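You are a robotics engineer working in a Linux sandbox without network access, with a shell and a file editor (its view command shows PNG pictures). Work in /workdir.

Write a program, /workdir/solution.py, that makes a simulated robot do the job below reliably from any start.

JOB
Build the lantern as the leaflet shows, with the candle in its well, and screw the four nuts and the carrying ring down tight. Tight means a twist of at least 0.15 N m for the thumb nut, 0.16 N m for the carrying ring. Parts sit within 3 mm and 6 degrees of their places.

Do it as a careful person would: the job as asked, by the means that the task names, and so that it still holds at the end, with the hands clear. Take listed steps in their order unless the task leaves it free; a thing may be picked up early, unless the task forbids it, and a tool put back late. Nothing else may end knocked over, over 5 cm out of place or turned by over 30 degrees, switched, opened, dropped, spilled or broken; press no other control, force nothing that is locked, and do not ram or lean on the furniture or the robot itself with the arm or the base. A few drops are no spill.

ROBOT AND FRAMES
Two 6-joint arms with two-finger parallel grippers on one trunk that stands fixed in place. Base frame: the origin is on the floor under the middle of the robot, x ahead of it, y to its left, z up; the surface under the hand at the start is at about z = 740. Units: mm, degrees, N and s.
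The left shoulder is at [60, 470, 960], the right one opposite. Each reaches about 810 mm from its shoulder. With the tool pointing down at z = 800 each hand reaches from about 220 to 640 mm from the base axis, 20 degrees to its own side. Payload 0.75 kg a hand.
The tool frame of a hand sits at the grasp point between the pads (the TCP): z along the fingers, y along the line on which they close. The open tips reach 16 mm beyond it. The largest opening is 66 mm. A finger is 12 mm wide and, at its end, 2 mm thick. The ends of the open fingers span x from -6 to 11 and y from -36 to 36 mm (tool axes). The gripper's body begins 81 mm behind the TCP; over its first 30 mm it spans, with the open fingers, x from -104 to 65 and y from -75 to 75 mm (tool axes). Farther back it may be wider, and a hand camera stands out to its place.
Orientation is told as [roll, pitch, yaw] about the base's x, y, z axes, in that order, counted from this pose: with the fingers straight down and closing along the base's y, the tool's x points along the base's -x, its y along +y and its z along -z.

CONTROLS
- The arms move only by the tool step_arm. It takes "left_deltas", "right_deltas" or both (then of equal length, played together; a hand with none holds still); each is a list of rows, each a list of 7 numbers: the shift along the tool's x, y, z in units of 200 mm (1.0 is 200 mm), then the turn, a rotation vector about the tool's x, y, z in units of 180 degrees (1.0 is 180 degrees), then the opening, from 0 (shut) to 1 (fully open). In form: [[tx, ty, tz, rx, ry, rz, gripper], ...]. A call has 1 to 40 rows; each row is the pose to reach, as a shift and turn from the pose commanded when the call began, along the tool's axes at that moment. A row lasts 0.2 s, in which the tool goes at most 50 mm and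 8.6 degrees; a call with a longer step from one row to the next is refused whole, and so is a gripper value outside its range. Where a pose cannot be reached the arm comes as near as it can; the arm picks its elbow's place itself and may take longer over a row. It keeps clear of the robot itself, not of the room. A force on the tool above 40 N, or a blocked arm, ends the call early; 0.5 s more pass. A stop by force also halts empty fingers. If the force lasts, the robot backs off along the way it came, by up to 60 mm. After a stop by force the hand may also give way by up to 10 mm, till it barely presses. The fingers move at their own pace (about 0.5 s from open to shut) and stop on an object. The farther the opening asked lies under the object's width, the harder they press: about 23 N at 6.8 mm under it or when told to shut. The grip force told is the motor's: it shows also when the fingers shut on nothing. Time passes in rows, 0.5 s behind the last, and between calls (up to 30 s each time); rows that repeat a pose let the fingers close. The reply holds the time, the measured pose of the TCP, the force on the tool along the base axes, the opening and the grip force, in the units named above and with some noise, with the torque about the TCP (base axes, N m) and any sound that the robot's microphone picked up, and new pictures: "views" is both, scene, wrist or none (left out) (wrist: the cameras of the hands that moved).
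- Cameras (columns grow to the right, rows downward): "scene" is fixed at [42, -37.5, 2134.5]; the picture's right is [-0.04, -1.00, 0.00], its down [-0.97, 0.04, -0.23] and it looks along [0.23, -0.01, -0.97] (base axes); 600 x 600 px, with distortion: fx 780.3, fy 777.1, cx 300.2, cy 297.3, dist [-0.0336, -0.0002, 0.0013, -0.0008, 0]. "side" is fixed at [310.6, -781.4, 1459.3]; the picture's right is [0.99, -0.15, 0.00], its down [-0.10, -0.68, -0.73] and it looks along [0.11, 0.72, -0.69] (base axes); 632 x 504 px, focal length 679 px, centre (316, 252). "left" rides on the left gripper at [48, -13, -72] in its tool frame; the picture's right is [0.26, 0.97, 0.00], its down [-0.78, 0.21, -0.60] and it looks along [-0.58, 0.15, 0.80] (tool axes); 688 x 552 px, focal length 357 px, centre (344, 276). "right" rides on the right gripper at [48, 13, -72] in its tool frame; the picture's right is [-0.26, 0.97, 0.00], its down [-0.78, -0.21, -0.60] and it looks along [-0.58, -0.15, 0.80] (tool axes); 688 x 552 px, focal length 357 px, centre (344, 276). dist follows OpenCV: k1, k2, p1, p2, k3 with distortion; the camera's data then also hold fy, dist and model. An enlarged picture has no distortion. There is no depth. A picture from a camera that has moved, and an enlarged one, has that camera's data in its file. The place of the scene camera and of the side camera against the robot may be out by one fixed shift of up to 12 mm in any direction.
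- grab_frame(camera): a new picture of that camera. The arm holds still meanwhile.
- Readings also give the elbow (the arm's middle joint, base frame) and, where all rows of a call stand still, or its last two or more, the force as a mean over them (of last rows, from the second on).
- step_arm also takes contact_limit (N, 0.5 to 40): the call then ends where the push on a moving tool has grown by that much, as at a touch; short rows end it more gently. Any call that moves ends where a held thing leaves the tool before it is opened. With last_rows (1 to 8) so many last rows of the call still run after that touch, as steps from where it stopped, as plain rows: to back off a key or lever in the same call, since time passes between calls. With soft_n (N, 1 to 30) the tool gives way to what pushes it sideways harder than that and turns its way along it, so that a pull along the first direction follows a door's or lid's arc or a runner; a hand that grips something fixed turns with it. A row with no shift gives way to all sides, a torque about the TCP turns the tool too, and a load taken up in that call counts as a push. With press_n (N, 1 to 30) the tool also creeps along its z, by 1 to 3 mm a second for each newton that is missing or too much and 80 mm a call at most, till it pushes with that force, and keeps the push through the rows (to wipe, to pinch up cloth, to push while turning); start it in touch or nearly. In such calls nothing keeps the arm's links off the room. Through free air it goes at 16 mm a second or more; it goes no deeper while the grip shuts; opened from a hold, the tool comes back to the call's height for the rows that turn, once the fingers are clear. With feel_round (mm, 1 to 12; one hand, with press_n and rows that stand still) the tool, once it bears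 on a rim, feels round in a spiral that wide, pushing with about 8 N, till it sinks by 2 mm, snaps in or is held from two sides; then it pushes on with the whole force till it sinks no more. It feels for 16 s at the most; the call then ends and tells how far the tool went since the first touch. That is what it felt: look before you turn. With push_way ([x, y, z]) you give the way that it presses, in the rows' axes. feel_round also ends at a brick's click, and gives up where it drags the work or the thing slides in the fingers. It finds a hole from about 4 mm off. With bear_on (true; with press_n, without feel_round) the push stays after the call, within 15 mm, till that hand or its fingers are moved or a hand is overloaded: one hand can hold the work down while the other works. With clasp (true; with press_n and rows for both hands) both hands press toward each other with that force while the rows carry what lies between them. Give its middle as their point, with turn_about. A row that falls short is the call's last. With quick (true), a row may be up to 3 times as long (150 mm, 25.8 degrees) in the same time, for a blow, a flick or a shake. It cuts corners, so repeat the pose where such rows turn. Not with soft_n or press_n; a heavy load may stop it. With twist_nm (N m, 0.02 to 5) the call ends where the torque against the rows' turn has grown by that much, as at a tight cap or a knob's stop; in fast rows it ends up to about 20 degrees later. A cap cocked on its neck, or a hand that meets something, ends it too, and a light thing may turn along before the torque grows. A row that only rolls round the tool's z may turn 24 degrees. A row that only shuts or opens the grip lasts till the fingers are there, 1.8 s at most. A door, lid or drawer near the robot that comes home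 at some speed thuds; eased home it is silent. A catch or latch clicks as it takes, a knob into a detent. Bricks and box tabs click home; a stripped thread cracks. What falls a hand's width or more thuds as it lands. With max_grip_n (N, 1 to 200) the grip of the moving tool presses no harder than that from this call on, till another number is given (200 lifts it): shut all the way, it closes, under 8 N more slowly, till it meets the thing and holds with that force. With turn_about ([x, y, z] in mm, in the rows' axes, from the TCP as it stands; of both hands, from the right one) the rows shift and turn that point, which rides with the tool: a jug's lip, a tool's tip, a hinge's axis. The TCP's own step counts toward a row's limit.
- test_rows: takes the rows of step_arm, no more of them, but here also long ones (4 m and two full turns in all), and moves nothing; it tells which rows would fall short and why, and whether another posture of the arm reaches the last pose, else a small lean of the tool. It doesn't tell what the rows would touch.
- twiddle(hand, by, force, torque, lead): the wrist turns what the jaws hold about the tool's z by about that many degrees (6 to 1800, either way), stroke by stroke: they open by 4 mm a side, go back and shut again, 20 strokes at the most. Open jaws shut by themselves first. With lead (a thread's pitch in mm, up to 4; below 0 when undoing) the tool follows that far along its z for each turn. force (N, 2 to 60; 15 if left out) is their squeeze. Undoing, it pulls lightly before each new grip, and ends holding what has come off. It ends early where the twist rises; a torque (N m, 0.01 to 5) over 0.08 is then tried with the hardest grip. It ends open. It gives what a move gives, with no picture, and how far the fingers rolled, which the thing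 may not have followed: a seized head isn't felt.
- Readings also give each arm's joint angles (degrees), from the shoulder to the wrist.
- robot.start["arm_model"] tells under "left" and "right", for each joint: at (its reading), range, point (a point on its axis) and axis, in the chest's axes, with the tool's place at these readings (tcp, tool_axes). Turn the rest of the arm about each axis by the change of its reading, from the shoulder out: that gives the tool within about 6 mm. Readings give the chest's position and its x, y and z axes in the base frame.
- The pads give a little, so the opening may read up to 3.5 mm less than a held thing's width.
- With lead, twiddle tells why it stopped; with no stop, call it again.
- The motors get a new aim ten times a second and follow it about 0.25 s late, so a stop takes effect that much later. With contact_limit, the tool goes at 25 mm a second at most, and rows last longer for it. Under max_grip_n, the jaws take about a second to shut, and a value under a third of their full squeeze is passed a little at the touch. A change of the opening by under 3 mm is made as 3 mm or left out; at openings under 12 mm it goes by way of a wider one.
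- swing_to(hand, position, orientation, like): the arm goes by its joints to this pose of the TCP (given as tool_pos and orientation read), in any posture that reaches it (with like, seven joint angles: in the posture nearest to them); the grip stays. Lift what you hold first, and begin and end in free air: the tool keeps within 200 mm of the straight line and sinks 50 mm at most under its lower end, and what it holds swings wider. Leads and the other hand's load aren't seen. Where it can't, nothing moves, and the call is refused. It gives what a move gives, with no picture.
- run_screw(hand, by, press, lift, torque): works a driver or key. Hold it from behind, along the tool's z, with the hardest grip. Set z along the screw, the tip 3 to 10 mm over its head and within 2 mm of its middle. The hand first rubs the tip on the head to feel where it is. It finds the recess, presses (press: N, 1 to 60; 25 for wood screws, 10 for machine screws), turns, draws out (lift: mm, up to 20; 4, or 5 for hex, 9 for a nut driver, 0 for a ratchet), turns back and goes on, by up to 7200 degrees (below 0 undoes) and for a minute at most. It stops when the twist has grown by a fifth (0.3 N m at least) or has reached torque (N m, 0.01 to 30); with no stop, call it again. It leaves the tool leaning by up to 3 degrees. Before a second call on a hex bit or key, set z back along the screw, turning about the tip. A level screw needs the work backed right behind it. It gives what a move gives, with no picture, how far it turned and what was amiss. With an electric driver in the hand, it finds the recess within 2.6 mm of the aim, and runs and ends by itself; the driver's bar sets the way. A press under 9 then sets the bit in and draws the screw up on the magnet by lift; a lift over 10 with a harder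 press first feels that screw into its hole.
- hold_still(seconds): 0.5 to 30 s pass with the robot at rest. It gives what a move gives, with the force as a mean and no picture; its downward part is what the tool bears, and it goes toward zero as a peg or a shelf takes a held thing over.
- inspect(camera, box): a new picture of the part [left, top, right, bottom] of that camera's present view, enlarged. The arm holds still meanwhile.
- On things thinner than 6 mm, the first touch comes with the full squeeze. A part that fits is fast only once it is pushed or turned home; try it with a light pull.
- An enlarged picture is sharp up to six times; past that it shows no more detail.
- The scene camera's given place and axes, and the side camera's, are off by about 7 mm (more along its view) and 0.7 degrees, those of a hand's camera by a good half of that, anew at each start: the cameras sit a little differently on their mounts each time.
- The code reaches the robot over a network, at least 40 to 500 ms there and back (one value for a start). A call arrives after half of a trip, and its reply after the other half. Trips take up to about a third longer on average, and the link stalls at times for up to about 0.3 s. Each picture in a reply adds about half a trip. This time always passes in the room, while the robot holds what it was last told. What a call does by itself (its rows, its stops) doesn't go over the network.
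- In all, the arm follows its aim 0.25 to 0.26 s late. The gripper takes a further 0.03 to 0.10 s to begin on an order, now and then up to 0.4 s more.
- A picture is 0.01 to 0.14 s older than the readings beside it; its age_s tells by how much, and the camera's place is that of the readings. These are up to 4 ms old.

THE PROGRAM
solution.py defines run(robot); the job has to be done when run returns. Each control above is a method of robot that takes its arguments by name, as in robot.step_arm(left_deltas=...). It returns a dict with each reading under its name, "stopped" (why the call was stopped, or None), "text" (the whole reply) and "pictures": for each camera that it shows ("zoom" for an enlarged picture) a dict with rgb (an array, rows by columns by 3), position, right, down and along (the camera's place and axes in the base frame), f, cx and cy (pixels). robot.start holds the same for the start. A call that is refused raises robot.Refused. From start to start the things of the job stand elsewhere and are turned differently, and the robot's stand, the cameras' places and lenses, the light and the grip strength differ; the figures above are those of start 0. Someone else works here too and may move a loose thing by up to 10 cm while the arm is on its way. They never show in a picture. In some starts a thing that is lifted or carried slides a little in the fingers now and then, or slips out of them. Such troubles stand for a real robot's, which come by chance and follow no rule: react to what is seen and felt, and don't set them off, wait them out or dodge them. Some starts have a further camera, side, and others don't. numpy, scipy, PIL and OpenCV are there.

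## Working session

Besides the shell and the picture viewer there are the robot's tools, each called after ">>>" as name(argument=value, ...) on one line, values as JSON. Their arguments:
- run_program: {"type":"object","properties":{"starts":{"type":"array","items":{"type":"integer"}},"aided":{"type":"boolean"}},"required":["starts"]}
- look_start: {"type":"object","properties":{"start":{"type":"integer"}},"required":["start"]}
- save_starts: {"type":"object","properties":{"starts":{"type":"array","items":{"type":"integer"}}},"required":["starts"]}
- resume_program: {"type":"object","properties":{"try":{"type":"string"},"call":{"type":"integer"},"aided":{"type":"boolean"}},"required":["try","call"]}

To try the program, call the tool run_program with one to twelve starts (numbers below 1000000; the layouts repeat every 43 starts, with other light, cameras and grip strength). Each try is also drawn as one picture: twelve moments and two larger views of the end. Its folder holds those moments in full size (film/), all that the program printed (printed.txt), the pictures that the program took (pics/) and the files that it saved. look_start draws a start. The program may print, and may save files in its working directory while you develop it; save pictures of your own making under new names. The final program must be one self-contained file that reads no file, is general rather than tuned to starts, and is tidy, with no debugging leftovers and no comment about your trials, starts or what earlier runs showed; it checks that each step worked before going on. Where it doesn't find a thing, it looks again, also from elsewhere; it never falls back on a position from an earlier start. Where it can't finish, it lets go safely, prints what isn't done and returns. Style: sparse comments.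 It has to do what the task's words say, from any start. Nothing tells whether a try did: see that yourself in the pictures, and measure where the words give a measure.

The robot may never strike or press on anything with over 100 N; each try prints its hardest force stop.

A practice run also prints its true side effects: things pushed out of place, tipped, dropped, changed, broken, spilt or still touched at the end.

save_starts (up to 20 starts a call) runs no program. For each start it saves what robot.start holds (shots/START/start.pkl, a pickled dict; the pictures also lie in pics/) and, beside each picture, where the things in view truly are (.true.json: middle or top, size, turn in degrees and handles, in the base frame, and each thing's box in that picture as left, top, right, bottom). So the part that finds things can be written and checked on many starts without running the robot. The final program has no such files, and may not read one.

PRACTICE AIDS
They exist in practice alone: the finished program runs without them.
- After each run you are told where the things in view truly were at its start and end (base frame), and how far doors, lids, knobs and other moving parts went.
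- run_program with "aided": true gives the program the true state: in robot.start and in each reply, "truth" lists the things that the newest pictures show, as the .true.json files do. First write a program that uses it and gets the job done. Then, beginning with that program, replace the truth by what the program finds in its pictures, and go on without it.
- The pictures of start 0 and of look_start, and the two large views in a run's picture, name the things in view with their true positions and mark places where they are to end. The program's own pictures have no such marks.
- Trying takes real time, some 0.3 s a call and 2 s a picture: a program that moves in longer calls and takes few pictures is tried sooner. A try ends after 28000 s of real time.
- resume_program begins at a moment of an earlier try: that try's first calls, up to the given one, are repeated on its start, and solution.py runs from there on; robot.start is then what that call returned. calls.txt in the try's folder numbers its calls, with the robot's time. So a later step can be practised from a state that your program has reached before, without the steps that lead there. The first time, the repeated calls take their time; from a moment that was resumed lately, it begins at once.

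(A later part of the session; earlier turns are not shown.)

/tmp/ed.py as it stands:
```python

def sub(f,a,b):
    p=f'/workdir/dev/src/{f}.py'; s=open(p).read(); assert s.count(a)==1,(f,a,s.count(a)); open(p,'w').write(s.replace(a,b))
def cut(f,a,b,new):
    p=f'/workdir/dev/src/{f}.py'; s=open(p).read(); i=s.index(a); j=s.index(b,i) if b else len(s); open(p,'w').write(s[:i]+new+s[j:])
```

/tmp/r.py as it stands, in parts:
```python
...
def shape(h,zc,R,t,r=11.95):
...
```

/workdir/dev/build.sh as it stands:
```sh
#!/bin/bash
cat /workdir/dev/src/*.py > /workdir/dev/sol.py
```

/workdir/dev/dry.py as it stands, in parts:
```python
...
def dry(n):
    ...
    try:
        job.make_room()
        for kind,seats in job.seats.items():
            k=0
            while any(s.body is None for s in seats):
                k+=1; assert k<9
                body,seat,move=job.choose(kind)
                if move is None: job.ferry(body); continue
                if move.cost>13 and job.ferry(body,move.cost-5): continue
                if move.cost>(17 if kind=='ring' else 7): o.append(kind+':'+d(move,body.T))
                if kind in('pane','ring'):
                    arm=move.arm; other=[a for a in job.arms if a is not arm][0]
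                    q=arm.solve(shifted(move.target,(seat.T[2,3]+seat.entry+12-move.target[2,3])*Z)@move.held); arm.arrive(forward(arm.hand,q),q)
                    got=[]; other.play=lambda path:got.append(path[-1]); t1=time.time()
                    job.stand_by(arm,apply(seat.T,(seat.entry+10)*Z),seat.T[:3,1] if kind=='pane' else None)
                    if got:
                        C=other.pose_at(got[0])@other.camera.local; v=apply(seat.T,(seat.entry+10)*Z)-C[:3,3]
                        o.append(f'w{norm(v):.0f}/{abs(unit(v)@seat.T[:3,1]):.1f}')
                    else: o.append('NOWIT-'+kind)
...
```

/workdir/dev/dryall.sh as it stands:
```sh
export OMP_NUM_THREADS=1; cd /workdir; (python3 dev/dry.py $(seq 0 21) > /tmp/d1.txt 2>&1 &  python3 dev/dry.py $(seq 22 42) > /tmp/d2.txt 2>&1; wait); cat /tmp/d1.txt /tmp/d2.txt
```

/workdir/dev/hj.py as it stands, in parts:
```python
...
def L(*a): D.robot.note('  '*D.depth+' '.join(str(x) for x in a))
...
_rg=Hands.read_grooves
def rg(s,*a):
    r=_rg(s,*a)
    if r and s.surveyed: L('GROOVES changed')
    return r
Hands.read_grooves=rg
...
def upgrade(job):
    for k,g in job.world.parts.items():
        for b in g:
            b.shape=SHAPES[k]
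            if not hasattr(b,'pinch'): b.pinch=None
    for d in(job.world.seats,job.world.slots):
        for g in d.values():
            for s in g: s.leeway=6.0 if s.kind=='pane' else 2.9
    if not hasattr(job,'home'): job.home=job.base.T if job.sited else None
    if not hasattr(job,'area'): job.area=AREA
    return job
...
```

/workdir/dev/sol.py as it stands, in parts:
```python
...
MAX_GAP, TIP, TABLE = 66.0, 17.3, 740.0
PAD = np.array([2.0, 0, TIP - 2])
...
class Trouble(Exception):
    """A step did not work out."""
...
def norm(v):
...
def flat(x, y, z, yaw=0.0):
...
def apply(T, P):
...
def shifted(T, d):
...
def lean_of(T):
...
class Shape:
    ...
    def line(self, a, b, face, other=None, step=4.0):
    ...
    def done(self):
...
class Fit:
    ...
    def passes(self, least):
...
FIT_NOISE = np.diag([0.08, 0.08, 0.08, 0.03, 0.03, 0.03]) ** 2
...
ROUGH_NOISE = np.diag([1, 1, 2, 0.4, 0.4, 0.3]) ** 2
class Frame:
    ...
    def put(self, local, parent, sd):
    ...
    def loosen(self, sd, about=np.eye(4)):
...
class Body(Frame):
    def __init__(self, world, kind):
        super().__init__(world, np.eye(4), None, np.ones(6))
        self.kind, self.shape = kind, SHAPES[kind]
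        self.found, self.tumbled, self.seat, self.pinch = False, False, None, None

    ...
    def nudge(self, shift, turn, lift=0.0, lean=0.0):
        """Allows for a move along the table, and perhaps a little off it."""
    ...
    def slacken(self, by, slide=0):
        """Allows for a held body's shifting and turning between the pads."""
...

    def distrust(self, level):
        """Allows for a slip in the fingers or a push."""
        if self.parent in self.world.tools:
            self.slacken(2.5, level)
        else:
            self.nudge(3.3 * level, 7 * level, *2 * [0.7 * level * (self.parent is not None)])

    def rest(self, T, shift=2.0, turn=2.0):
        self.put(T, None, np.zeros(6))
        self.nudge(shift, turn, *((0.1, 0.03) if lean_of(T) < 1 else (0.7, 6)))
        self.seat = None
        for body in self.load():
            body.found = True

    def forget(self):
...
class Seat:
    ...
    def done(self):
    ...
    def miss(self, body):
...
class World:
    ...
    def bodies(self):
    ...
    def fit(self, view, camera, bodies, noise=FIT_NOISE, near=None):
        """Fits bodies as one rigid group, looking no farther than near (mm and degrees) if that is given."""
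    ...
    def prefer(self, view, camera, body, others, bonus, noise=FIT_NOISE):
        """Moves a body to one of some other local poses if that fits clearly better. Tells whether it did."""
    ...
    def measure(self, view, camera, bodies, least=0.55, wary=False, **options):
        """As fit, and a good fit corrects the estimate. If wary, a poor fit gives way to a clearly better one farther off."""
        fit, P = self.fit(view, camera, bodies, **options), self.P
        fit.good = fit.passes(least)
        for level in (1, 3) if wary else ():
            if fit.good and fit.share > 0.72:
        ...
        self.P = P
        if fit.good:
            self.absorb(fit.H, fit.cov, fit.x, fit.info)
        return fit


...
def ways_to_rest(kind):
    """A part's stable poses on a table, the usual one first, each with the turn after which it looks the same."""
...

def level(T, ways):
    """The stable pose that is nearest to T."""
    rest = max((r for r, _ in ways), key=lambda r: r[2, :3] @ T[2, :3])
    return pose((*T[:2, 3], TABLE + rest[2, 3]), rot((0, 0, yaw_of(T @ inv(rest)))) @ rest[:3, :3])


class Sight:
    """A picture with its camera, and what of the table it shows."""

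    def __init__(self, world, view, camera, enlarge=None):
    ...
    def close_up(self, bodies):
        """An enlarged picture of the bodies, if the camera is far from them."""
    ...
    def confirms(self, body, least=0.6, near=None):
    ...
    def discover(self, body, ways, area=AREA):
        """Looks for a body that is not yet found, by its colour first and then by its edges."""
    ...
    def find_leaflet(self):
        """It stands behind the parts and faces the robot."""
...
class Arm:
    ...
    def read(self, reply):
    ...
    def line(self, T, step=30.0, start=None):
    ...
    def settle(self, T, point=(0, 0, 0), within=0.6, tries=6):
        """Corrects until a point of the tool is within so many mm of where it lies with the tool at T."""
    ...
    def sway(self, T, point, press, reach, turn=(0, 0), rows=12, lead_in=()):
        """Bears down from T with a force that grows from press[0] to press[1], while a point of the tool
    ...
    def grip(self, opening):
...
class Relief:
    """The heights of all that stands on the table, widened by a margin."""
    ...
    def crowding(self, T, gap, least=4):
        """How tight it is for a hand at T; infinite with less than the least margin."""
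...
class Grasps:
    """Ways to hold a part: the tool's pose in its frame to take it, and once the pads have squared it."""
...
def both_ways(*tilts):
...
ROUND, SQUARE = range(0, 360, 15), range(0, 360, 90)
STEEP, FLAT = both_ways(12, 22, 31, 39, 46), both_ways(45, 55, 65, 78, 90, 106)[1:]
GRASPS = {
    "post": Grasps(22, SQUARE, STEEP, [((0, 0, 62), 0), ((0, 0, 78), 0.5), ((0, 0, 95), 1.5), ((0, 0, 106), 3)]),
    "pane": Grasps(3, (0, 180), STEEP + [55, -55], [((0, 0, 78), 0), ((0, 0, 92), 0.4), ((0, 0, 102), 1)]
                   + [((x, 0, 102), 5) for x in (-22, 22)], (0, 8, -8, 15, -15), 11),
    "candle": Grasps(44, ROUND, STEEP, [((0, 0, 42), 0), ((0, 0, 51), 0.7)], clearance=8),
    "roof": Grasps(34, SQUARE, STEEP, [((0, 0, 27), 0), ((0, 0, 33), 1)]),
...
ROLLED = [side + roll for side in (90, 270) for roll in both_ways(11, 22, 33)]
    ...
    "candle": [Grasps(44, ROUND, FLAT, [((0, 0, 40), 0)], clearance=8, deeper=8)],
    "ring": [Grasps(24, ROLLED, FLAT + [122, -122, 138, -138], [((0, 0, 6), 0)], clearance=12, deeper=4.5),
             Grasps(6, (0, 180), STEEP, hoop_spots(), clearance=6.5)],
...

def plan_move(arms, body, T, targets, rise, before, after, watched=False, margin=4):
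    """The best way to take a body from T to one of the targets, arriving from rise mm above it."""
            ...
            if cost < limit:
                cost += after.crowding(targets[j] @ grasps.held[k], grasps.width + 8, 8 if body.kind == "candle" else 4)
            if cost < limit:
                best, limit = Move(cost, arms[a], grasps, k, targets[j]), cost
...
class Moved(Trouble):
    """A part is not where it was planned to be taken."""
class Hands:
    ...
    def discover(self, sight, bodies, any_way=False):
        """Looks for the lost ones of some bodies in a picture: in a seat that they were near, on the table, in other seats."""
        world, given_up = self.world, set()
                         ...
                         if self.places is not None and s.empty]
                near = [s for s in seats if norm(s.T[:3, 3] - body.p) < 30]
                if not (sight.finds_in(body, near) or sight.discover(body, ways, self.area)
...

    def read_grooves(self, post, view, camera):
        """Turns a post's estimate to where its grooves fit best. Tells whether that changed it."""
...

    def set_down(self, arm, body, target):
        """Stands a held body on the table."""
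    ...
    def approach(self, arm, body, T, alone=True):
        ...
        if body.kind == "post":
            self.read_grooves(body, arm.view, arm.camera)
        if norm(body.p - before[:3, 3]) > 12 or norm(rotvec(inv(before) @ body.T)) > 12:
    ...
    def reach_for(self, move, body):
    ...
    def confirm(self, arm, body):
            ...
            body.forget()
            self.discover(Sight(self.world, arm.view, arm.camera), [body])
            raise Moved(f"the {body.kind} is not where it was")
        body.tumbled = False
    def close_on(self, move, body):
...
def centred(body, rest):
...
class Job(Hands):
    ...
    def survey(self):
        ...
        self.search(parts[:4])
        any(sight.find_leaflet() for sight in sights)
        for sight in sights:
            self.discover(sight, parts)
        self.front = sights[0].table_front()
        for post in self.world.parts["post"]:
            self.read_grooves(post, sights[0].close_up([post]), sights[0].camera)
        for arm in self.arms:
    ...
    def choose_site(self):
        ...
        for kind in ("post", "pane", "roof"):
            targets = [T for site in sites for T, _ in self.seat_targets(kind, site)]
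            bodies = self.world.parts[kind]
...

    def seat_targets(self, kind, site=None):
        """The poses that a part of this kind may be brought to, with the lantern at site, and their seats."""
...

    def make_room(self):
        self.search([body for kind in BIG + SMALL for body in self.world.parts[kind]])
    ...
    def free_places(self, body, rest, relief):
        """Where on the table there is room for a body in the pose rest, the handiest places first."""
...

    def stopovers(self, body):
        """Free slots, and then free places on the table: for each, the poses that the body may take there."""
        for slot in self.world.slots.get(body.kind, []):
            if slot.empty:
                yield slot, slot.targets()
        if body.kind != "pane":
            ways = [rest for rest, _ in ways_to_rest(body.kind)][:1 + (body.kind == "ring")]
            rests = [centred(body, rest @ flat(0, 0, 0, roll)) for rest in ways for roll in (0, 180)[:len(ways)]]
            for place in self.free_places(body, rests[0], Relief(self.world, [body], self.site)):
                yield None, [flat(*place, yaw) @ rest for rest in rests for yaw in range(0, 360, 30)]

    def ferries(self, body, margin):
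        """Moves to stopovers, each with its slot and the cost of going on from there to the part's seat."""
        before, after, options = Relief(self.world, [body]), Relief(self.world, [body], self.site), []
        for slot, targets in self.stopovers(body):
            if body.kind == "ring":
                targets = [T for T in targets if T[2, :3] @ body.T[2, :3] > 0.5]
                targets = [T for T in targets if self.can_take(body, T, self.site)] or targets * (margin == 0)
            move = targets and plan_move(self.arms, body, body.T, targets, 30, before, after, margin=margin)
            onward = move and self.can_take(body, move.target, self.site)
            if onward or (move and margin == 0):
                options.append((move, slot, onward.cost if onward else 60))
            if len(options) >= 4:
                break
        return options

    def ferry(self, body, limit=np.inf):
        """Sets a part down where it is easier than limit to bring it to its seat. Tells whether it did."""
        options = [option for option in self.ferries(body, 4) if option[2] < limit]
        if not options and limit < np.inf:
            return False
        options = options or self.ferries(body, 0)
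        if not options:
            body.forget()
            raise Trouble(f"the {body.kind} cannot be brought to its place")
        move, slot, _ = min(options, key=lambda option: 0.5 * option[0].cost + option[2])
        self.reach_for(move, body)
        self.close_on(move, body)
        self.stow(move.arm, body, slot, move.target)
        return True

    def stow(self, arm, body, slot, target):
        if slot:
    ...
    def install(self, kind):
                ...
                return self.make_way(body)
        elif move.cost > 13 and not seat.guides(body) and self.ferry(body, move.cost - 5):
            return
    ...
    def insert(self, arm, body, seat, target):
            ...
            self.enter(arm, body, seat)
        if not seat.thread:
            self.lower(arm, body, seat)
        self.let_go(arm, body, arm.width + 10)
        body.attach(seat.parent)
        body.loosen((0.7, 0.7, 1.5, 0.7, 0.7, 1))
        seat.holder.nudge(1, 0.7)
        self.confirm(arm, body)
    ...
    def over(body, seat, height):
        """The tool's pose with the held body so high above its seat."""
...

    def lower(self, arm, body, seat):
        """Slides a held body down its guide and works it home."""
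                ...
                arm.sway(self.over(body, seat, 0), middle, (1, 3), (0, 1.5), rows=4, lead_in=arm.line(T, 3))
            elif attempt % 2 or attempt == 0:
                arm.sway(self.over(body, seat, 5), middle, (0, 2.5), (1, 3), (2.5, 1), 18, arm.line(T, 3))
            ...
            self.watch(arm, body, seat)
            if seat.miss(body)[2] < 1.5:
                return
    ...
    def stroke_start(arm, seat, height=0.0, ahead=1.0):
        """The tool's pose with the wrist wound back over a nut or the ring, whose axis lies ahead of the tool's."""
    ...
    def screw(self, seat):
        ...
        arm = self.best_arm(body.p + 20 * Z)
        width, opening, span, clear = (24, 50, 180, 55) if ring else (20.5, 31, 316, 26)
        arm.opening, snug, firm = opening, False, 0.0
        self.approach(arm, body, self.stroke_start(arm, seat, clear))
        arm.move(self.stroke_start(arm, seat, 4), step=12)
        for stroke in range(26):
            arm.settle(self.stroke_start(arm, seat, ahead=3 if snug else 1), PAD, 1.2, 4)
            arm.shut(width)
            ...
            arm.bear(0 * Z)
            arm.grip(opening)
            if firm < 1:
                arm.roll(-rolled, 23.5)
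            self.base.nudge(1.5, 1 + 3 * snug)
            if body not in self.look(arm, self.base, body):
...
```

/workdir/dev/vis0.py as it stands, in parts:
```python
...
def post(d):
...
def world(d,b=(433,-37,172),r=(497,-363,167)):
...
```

View /workdir/view/a.png

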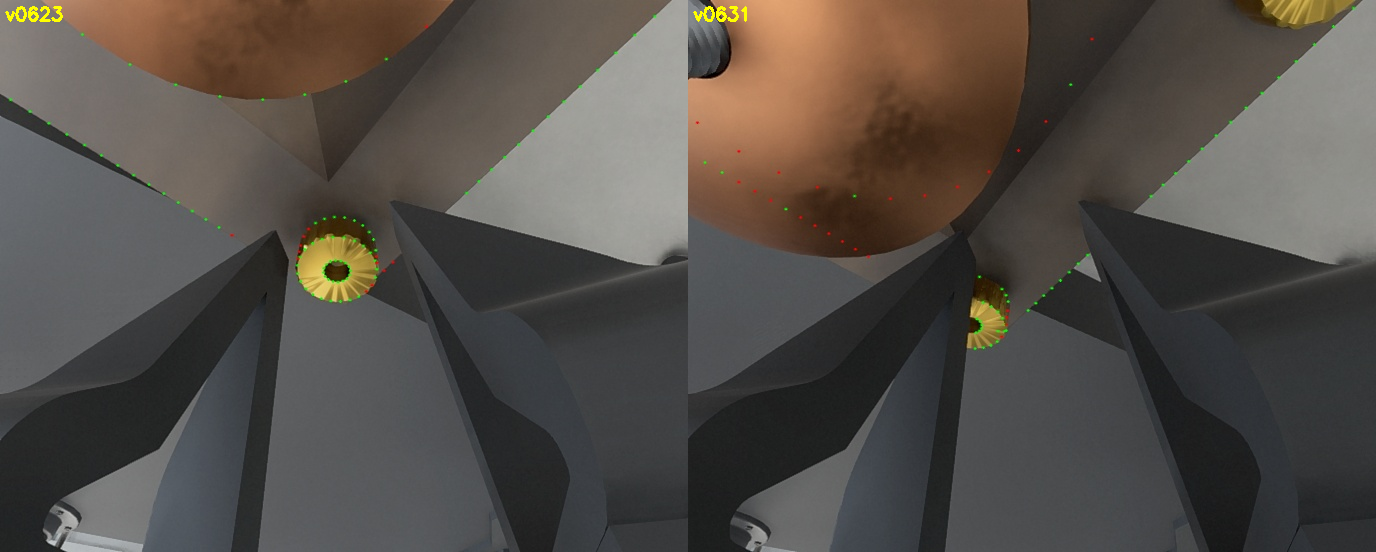

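```bash
cd /workdir && grep -h "PLAN" runs/027_*/log.txt runs/031_*/log.txt | awk '{print $2,$7,$12,$13,$14}' | grep -v "^nut\|^ring" | sort | uniq -c | sort -k2,2 -k1,1nr | head -70; W=200 dev/lg 027_start19 300 345 | head -30
```

```text
     22 candle 0/0 [0.0, 0.0, 42.0]
      1 candle 12/12 [0.0, 0.0, 42.0]
      1 candle 22/22 [0.0, 0.0, 42.0]
      9 cowl 0/0 [0.0, 0.0, 4.0]
      4 cowl 12/12 [0.0, 0.0, 4.0]
      1 cowl 12/12 [-0.0, -0.0, 5.0]
      1 cowl 12/12 [0.0, -0.0, 4.0]
      1 cowl 12/12 [0.0, 0.0, 5.0]
      1 cowl 22/22 [0.0, 0.0, 5.0]
      1 cowl 31/31 [0.0, 0.0, 5.0]
      1 cowl 39/39 [0.0, 0.0, 5.0]
     20 pane 0/0 [0.0, 0.0, 78.0]
     13 pane 12/12 [0.0, 0.0, 92.0]
      6 pane 22/22 [0.0, 0.0, 102.0]
      6 pane 39/39 [0.0, 0.0, 102.0]
      5 pane 22/22 [0.0, 0.0, 92.0]
      3 pane 31/31 [0.0, -0.0, 102.0]
      3 pane 31/31 [0.0, 0.0, 102.0]
      2 pane 12/12 [0.0, 0.0, 78.0]
      2 pane 22/22 [0.0, 0.0, 78.0]
      1 pane 1/0 [0.0, 0.0, 78.0]
      1 pane 12/12 [0.0, -0.0, 92.0]
      1 pane 2/0 [0.0, 0.0, 78.0]
      1 pane 31/31 [0.0, -0.0, 92.0]
      1 pane 46/46 [-22.0, 0.0, 102.0]
      1 pane 46/46 [0.0, 0.0, 78.0]
      1 pane 46/46 [22.0, 0.0, 102.0]
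    120 post 0/0 [0.0, 0.0, 62.0]
     20 post 12/12 [0.0, 0.0, 62.0]
     14 post 0/0 [0.0, 0.0, 78.0]
      3 post 12/12 [0.0, 0.0, 78.0]
      2 post 22/22 [0.0, 0.0, 78.0]
      2 post 46/46 [0.0, 0.0, 95.0]
      1 post 22/22 [0.0, 0.0, 62.0]
      1 post 31/31 [0.0, -0.0, 78.0]
     14 roof 0/0 [0.0, 0.0, 27.0]
302 LOOK l v303 roof:0.94/147 base+:0.86/618 pane:0.84/243 | miss [-2.9,1.5,112.4,-0.5,2.9,-0] true [367,-134,934] z875.0 y71 t3 B[320,-118,819] y70 t0
302 LOOK r v304 roof:0.98/55 base+:0.83/421 pane:0.51/137 | miss [-3.9,2.7,112.4,-0.3,2.8,-0.3] true [367,-134,934] z875.0 y71 t3 B[320,-118,819] y70 t0
305 LOOK l v306 roof:0.94/147 base+:0.87/617 pane:0.88/224 | miss [-3.2,1,128.8,-0.5,2.9,0] true [367,-133,950] z891.0 y71 t3 B[320,-118,819] y70 t0
305 LOOK r v307 roof:0.98/59 base+:0.82/415 pane:0.48/136! | miss [-3.9,1.7,128.7,-0.5,2.8,-0.1] true [367,-133,950] z891.0 y71 t3 B[320,-118,819] y70 t0
309 LOOK l v310 roof:0.95/147 base+:0.84/617 pane:0.80/239 | miss [0.4,3.9,106.8,0.9,-1.1,0.5] true [368,-133,928] z871.0 y71 t1 B[320,-118,819] y70 t0
309 LOOK r v311 roof:0.98/61 base+:0.79/441 pane:0.48/135! | miss [-0.8,4.6,106.5,1,-1.1,0.4] true [368,-133,928] z871.0 y71 t1 B[320,-118,819] y70 t0
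312 LOOK l v313 roof:0.93/147 base+:0.88/618 pane:0.78/248 | miss [-1.8,3.5,130.6,0.2,-0.9,0.5] true [370,-132,952] z894.0 y71 t2 B[320,-118,819] y70 t0
312 LOOK r v314 roof:0.99/68 base+:0.84/464 pane:0.54/139 | miss [-2.6,3.4,130.5,-0.2,-0.8,0.6] true [370,-132,952] z894.0 y71 t2 B[320,-118,819] y70 t0
317 LOOK l v318 roof:0.94/147 base+:0.85/618 pane:0.78/240 | miss [1.2,3,106.8,1.6,-0.8,0.1] true [367,-134,928] z871.0 y71 t2 B[320,-118,819] y70 t0
317 LOOK r v319 roof:0.97/61 base+:0.80/443 pane:0.50/134 | miss [0.4,3.3,106.8,1.5,-0.8,-0.1] true [367,-134,928] z871.0 y71 t2 B[320,-118,819] y70 t0
317 > lower right pane pane
320 LOOK l v321 roof:0.93/147 base+:0.88/618 pane:0.86/125 | miss [0.3,2.5,10.4,0.7,0.1,-0.1] true [367,-134,833] z776.0 y70 t1 B[320,-118,819] y70 t0
320 LOOK r v322 base+:0.79/319 pane:0.54/114 | miss [-0.6,3,9.7,0.5,0.1,-0.1] true [367,-134,832] z776.0 y70 t1 B[320,-118,819] y70 t0
323 LOOK l v324 roof:0.90/147 base+:0.89/618 pane:0.93/88 | miss [1.9,2.8,-1.1,0.7,-0.4,0.1] true [367,-135,821] z765.0 y71 t0 B[320,-118,819] y70 t0
323 LOOK r v325 base+:0.77/295 pane:0.56/88 | miss [1.6,4.7,-1.7,1.2,-0.5,-0.1] true [367,-135,821] z764.0 y71 t0 B[320,-118,819] y70 t0
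328 LOOK l v329 base+:0.88/618 roof:0.91/147 pane:0.96/112 | miss [2,3.7,-2.1,0.8,-0.3,-0.4] true [367,-135,821] z764.0 y71 t0
328 LOOK r v330 base+:0.83/410 pane:0.76/150(s21) | miss [1.5,4.9,-1.1,2.4,-0.3,-0] true [367,-135,821] z764.0 y71 t0
328 TROUBLE the pane does not sit in its place
328 > recover
328 > free_hands
331 > install pane
331 > search 
331 PLAN pane right cost 0.9 tilt 2/0 camz 0.00 w3 spot [0,0,78] to [366,-137,764]
334 LOOK r v335 base+:0.86/314 pane:0.84/150(s30) | miss [2,12,-0.7,6.2,-0.4,-0] true [367,-135,821] z764.0 y71 t0
340 ! heard: thud
340 > stand_by right  
341 LOOK l v342 roof:0.90/167 base+:0.64/557(s26) pane:0.81/198 | miss [-0.7,1,128.4,0.9,0.7,1.8] true [370,-137,949] z892.0 y71 t1 B[323,-120,819] y69 t0
341 LOOK r v343 base+:0.76/409 pane:0.77/147 | miss [-0.5,0.8,126.3,0.5,0.5,1.4] true [370,-137,949] z892.0 y71 t1 B[323,-120,819] y69 t0
341 > enter right pane pane
345 LOOK l v346 roof:0.91/162 base+:0.70/562 pane:0.80/204 | miss [0.3,-0.8,112.2,0.7,-1,0.7] true [369,-136,933] z875.0 y70 t1 B[323,-120,819] y69 t0
```

```bash
cd /workdir && cp -r dev/src dev/src_v5 && cat > /tmp/e7.py <<'EOF'
exec(open('/tmp/ed.py').read())
J,H,P,W,F='80_job','70_hands','60_plan','40_world','45_find'
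# lifted back-roll
sub(J,'''width, opening, span, clear = (24, 50, 180, 55) if ring else (20.5, 31, 316, 26)''',
      '''width, opening, span, clear, hop = (24, 50, 180, 55, 4) if ring else (20.5, 31, 316, 26, 14)''')
sub(J,'''        arm.move(self.stroke_start(arm, seat, 4), step=12)
        for stroke in range(26):
''','''        arm.move(self.stroke_start(arm, seat, hop), step=12)
        for stroke in range(26):
            arm.settle(self.stroke_start(arm, seat, hop), PAD, 3, 2)
''')
sub(J,'''            arm.grip(opening)
            if firm < 1:
''','''            arm.grip(opening)
            arm.move(shifted(arm.T, hop * Z), step=7)
            if firm < 1:
''')
# lost parts
sub(H,'''            self.discover(Sight(self.world, arm.view, arm.camera), [body])
            raise Moved(f"the {body.kind} is not where it was")''','''            found = self.discover(Sight(self.world, arm.view, arm.camera), [body])
            raise (Moved if found else Trouble)(f"the {body.kind} is not where it was")''')
sub(H,"near = [s for s in seats if norm(s.T[:3, 3] - body.p) < 30]","near = [s for s in seats if norm(s.T[:3, 3] - body.p) < 30 or min(s.T[2, 3], body.p[2]) > TABLE + 130]")
sub(H,"in a seat that they were near, on the table, in other seats","in seats that they were near, on the table, in other seats")
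sub(J,'''        any(sight.find_leaflet() for sight in sights)
''','''        any(sight.find_leaflet() for sight in sights)
        for sight in sights[1:]:
            for body in parts[:4]:
                sight.confirms(body, near=(12, 3))
''')
# grooves
cut(H,"    def read_grooves","    def set_down",'''    def read_grooves(self, post, view, camera, bonus, noise=FIT_NOISE):
        """Turns a post's estimate to where its grooves fit best."""
        others = [post.local @ flat(0, 0, 0, yaw) for yaw in (90, 180, 270)]
        if self.world.prefer(view, camera, post, others, bonus, noise):
            post.put(post.local, post.parent, (1, 1, 0.3, 0.2, 0.2, 1.5))

''')
sub(H,"self.read_grooves(body, arm.view, arm.camera)","self.read_grooves(body, arm.view, arm.camera, 3)")
sub(J,"self.read_grooves(post, sights[0].close_up([post]), sights[0].camera)","self.read_grooves(post, sights[0].close_up([post]), sights[0].camera, 1.5, ROUGH_NOISE)")
# slides
cut(W,"    def distrust","    def rest(self",'''    def mishaps(self):
        """Shifts and widens the estimate, in turn, for each way in which the body may have slipped or been pushed."""
        P, local, held = self.world.P, self.local, self.parent in self.world.tools
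        for level, sag in ((1, 0), (3, 0), (1.5, 13), (1.5, 24))[:4 if held else 2]:
            self.world.P = P.copy()
            if held:
                self.local = shifted(local, -sag * self.parent.T[2, :3] * (1, 0, 1))
                self.slacken(2.5, level)
            else:
                self.nudge(3.4 * level, 7 * level, *2 * [0.7 * level * (self.parent is not None)])
            yield level + sag / 12

''')
cut(W,"        fit, P = self.fit(view, camera, bodies, **options), self.P","        if fit.good:\n            self.absorb",'''        body, fit = bodies[0], self.fit(view, camera, bodies, **options)
        fit.good, kept = fit.passes(least), (self.P, body.local)
        for level in body.mishaps() if wary else ():
            if fit.good and fit.share > 0.72:
                break
            other = self.fit(view, camera, bodies, **options)
            better = other.merit > fit.merit + fit.good * (4 + 0.08 * fit.count)
            if better and other.passes(least + 0.08) and other.hits > 12 + 4 * level:
                fit, other.good, kept = other, True, (self.P, body.local)
        self.P, body.local = kept
''')
# deep pane grasps
sub(P,'''[((0, 0, 78), 0), ((0, 0, 92), 0.4), ((0, 0, 102), 1)]
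                   + [((x, 0, 102), 5) for x in (-22, 22)]''','''[((0, 0, 76), 0), ((0, 0, 84), 0.5), ((0, 0, 92), 2), ((0, 0, 102), 4)]
                   + [((x, 0, z), z / 12) for x in (-22, 22) for z in (84, 102)]''')
sub(P,'''                cost += after.crowding(targets[j] @ grasps.held[k], grasps.width + 8, 8 if body.kind == "candle" else 4)
''','''                cost += release(after, body, targets[j] @ grasps.held[k], norm((T - targets[j])[:2, 3]) > 15)[0]
''')
sub(P,"def plan_move(",'''def release(relief, body, T, fresh):
    """The cost of letting a part go with the hand at T, and how far above T that is best done.
    A pane that comes fresh to its grooves can slide down the last bit by itself."""
    gap, least = GRASPS[body.kind].width + 8, 8 if body.kind == "candle" else 4
    heights = (20, 10, 0) if fresh and body.kind == "pane" else (0,)
    return min(((relief.crowding(shifted(T, h * Z), gap, least) + h / 10, h) for h in heights), key=lambda pair: pair[0])


def plan_move(''')
sub(J,'''            self.lower(arm, body, seat)
''','''            self.lower(arm, body, seat, release(Relief(self.world), body, self.over(body, seat, 0), not guided)[1])
''')
cut(J,"    def lower(self","            elif attempt % 2",'''    def lower(self, arm, body, seat, short):
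        """Slides a held body down its guide and works it home, or to so many mm short of that."""
        for attempt in range(14 if body.kind == "post" else 7):
            height, middle = seat.miss(body)[2] - short, apply(body.local, body.shape.middle)
            T = self.over(body, seat, max(height - 3, 0) if body.kind == "post" else short)
            if height > 16:
                arm.move(self.over(body, seat, short + 8), step=12, free=False, contact_limit=14)
            elif body.kind != "post" or height < 3.3:
                arm.sway(self.over(body, seat, short), middle, (1, 3), (0, 1.5), rows=4, lead_in=arm.line(T, 3))
''')
sub(J,"if seat.miss(body)[2] < 1.5:","if seat.miss(body)[2] < 1.5 + 1.2 * short:")
sub(J,'''        body.loosen((0.7, 0.7, 1.5, 0.7, 0.7, 1))
''','''        if not seat.thread:
            body.local = shifted(body.local, -seat.miss(body)[2] * Z)
        body.loosen((0.7, 0.7, 1.5, 0.7, 0.7, 1))
''')
# ferrying for one seat, nuts that lie
cut(J,"    def seat_targets","    def make_room",'''    def seat_targets(self, kind, site=None, only=None):
        """The poses that a part of this kind may be brought to, with the lantern at site."""
        found = []
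        for seat in [only] if only else self.seats[kind]:
            local = seat.local if seat.parent is self.base else self.seats["roof"][0].local @ seat.local
            if seat.body is None:
                found += seat.targets(seat.T if site is None else site @ local)
        return found

    def can_take(self, body, T, site=None, seat=None):
        """The best move of a body from T to its seat: now, or once the lantern stands at site."""
        targets, rise = self.seat_targets(body.kind, site, seat), self.seats[body.kind][0].entry + 12
        before = Relief(self.world, [body] + [self.base] * (site is not None), site)
        after = before if site is None else Relief(self.world, self.world.bodies)
        return plan_move(self.arms, body, T, targets[::1 + len(targets) // 30], rise, before, after, True)

''')
sub(J,"targets = [T for site in sites for T, _ in self.seat_targets(kind, site)]","targets = [T for site in sites for T in self.seat_targets(kind, site)]")
cut(J,"    def stopovers","    def stow(self",'''    def stopovers(self, body):
        """Free slots, and then free places on the table: for each, the poses that the body may take there."""
        for slot in self.world.slots.get(body.kind, []):
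            if slot.empty:
                yield slot, slot.targets()
        if body.kind != "pane":
            rests = [rest for rest, _ in ways_to_rest(body.kind)]
            if body.kind == "nut" and lean_of(body.T) > 150:
                rests = [rests[2] @ flat(0, 0, 0, roll) for roll in range(0, 360, 60)]
            elif body.kind == "ring":
                rests = [rest for rest in rests if rest[2, :3] @ body.T[2, :3] > 0.5] or rests
            else:
                rests = rests[:1]
            rests = [centred(body, rest) for rest in rests]
            for place in self.free_places(body, rests[0], Relief(self.world, [body], self.site)):
                yield None, [flat(*place, yaw) @ rest for rest in rests for yaw in range(0, 360, 30)]

    def ferries(self, body, seat, margin):
        """Moves to stopovers, each with its slot and the cost of going on from there to the seat."""
        before, after, options = Relief(self.world, [body]), Relief(self.world, [body], self.site), []
        for slot, targets in self.stopovers(body):
            if lean_of(targets[0]) > 30:
                onward = [self.can_take(body, T, self.site, seat) for T in targets[:12]]
                targets = [T for k, T in enumerate(targets) if onward[k % 12]] or targets * (margin == 0)
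            move = targets and plan_move(self.arms, body, body.T, targets, 30, before, after, margin=margin)
            onward = move and self.can_take(body, move.target, self.site, seat)
            if onward or (move and margin == 0):
                options.append((move, slot, onward.cost if onward else 60))
            if len(options) >= 4:
                break
        return options

    def ferry(self, body, seat=None, limit=np.inf):
        """Sets a part down where it is easier than limit to bring it to its seat. Tells whether it did."""
        options = [option for option in self.ferries(body, seat, 4) if option[2] < limit]
        if limit < np.inf and (not options or body.ferried > 1):
            return False
        options = options or self.ferries(body, seat, 0)
        if not options:
            body.forget()
            raise Trouble(f"the {body.kind} cannot be brought to its place")
        move, slot, _ = min(options, key=lambda option: 0.5 * option[0].cost + option[2])
        self.reach_for(move, body)
        self.close_on(move, body)
        self.stow(move.arm, body, slot, move.target)
        body.ferried += 1
        return True

''')
sub(J,"self.ferry(body, move.cost - 5)","self.ferry(body, seat, move.cost - 5)")
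sub(W,"self.found, self.tumbled, self.seat, self.pinch = False, False, None, None","self.found, self.tumbled, self.ferried, self.seat, self.pinch = False, False, 0, None, None")
sub(P,'''    "ring": [Grasps(24, ROLLED''','''    "nut": [Grasps(20.5, ROUND, FLAT + both_ways(120, 135, 148)[1:], [((0, 0, 7.5), 0), ((0, 0, 5), 1)], deeper=1)],
    "ring": [Grasps(24, ROLLED''')
cut(F,"def level(T, ways)","class Sight",'''def level(T, ways):
    """The stable pose that is nearest to T."""
    rest = min((r for r, _ in ways), key=lambda r: abs(lean_of(r) - lean_of(T)))
    k = 2 if 30 < lean_of(rest) < 150 else 0
    yaw = np.degrees(np.arctan2(T[1, k], T[0, k]) - np.arctan2(rest[1, k], rest[0, k]))
    return flat(*T[:2, 3], TABLE, yaw) @ rest


''')
EOF
python3 /tmp/e7.py; bash dev/build.sh; python3 - <<'EOF'
p='/workdir/dev/hj.py'; s=open(p).read()
s=s.replace("            if not hasattr(b,'pinch'): b.pinch=None\n","            if not hasattr(b,'pinch'): b.pinch=None\n            if not hasattr(b,'ferried'): b.ferried=0\n")
s=s.replace("""    r=_rg(s,*a)
    if r and s.surveyed: L('GROOVES changed')
    return r""","""    l=a[0].local; _rg(s,*a)
    if a[0].local is not l and s.surveyed: L('GROOVES changed')""")
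open(p,'w').write(s)
p='/workdir/dev/dry.py'; s=open(p).read()
s=s.replace("job.ferry(body,move.cost-5)","job.ferry(body,seat,move.cost-5)")
s=s.replace("                if kind in('pane','ring'):","                if kind=='pane': o.append(f'z{apply(move.held,PAD)[2]:.0f}+{release(Relief(job.world,[body]),body,move.target@move.held,True)[1]}')\n                if 0:")
open(p,'w').write(s)
EOF
bash dev/dryall.sh
```

```text
0: f-nut f-nut B300,-27,0 c5 pane:l9/31 z84+20 z76+0 z76+0 z84+0 11s
1: f-ring B290,-11,0 c5 z76+0 z84+20 z76+0 z84+0 12s
2: f-nut B300,-3,75 c5 z76+0 z76+0 z76+0 z76+0 f-ring 14s
3: f-nut B290,-32,0 c5 pane:l10/31 z84+20 z76+0 z76+0 z76+0 f-ring 14s
4: f-candle B330,26,0 c6 post:r9/31 z76+0 z76+0 z76+0 z76+0 nut:r10/39 8s
5: f-cowl B270,-9,0 c6 z76+0 z76+0 z76+0 z76+0 f-ring 15s
6: f-candle f-nut f-ring B320,13,0 c7 z76+0 z76+0 z76+0 z84+0 nut:r9/39 11s
7: B390,91,0 c8 post:r9/39 post:r11/46 f-post f-candle z76+0 z76+0 z76+0 z84+10 roof:r8/31 nut:r7/31 7s
8: f-nut B330,10,0 c4 z76+0 z76+0 z76+0 z76+0 9s
9: f-ring B290,-3,0 c4 z76+0 z76+0 z76+0 z76+0 13s
10: f-nut f-candle z76+0 z76+0 z76+0 z84+20 f-ring 15s
11: f-ring B310,-21,75 c8 f-candle z76+0 z76+0 z76+0 z76+0 13s
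12: B290,-29,0 c6 pane:l9/31 z84+20 z76+0 z76+0 z84+0 f-ring 11s
13: f-cowl B310,-81,0 c8 f-candle pane:r9/22 z92+10 z76+0 z84+0 z84+10 14s
14: f-nut f-nut f-ring B330,-10,0 c7 z76+0 z84+10 z76+0 z76+0 9s
15: B320,18,0 c6 z76+0 z76+0 z76+0 z76+0 7s
16: f-nut B290,-13,0 c6 z76+0 z84+0 z84+20 z76+0 f-ring 15s
17: f-nut B340,-52,75 c9 pane:l10/31 z84+20 z76+0 z76+0 pane:l8/31 z84+20 nut:r10/39 8s
18: f-candle f-nut B280,-60,0 c5 z84+10 z76+0 z76+0 z76+0 f-ring 17s
19: f-candle pane:r8/22 z84+10 pane:r10/31 z84+20 pane:l7/22 z84+10 z84+10 13s
20: f-cowl f-nut f-ring B290,-11,0 c7 z76+0 z84+10 z76+0 z84+0 15s
21: f-nut B320,12,0 c4 z76+0 z76+0 z76+0 z76+0 8s
22: f-nut f-nut B290,-42,0 c7 pane:l14/39 z84+20 z76+0 z76+0 z76+0 13s
23: f-cowl B320,-119,75 c5 f-candle z76+0 z84+10 z84+10 pane:l8/22 z84+10 f-ring 17s
24: f-cowl f-nut B290,-15,0 c6 z76+0 z84+10 z76+0 z84+0 14s
25: f-nut B290,-13,0 c5 z76+0 z84+10 z76+0 z84+0 ring:r19/14 12s
26: f-ring B310,-21,75 c5 z76+0 z76+0 z76+0 z76+0 13s
27: z76+0 z76+0 z76+0 z76+20 ring:l18/26 12s
28: B410,-136,75 c8 f-candle pane:r17/31 z84+20 pane:l14/39 z84+20 pane:l15/39 z84+20 f-pane pane:r17/46 z92+20 cowl:l9/39 nut:r8/39 nut:r10/39 9s
29: f-nut f-nut f-ring B340,-84,0 c4 f-candle pane:r12/31 z92+20 z76+0 z76+0 pane:l9/31 z84+20 18s
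30: f-ring B290,-32,0 c4 f-candle pane:l10/31 z84+20 z76+0 z76+0 z76+0 13s
31: B320,-20,0 c5 z76+0 z76+0 z76+0 pane:l9/31 z84+20 f-cowl 8s
32: B290,-22,0 c4 z76+0 z84+10 z76+0 z76+0 10s
33: f-cowl f-nut f-nut f-ring B310,-18,75 c7 z76+0 z76+0 z76+0 z76+0 14s
34: f-cowl B290,-8,0 c5 z76+0 z76+0 z76+0 z76+0 10s
35: f-candle f-nut B320,22,0 c6 post:r7/22 z76+0 z76+0 z76+0 z76+0 10s
36: f-candle pane:r22/31 z102+20 z76+0 z76+0 z76+0 14s
37: f-candle f-nut f-nut f-ring B310,-22,75 c5 z76+0 z84+10 z76+0 z76+0 15s
38: f-nut f-nut B300,-28,0 c9 pane:l10/31 z84+20 z76+0 z76+0 z76+0 14s
39: f-nut f-nut B300,13,60 c6 z76+0 z76+0 z76+0 z76+0 f-ring 18s
40: f-nut f-nut B310,-95,60 c7 f-candle z76+0 z84+10 z76+0 z84+10 f-ring 19s
41: f-cowl B370,-25,0 c9 post:r8/22 z76+0 z84+0 z84+10 pane:l15/39 z84+20 4s
42: f-nut B290,2,0 c4 z76+0 z76+0 z76+0 z76+0 f-ring 14s
```

```bash
cd /workdir; ls; wc -l dev/src/* dev/sol.py; cat solution.py
```

```text
dev
pics
runs
shots
solution.py
start0
view
   145 dev/src/10_geom.py
   282 dev/src/20_shapes.py
   162 dev/src/30_view.py
   336 dev/src/40_world.py
   192 dev/src/45_find.py
   241 dev/src/50_arm.py
   228 dev/src/60_plan.py
   239 dev/src/70_hands.py
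   532 dev/src/80_job.py
  2357 dev/sol.py
  4714 total
import sys; sys.path.insert(0,'/workdir/dev')
from hj import *
def run(robot):
    D.left=10
    finish(begin(robot))
```

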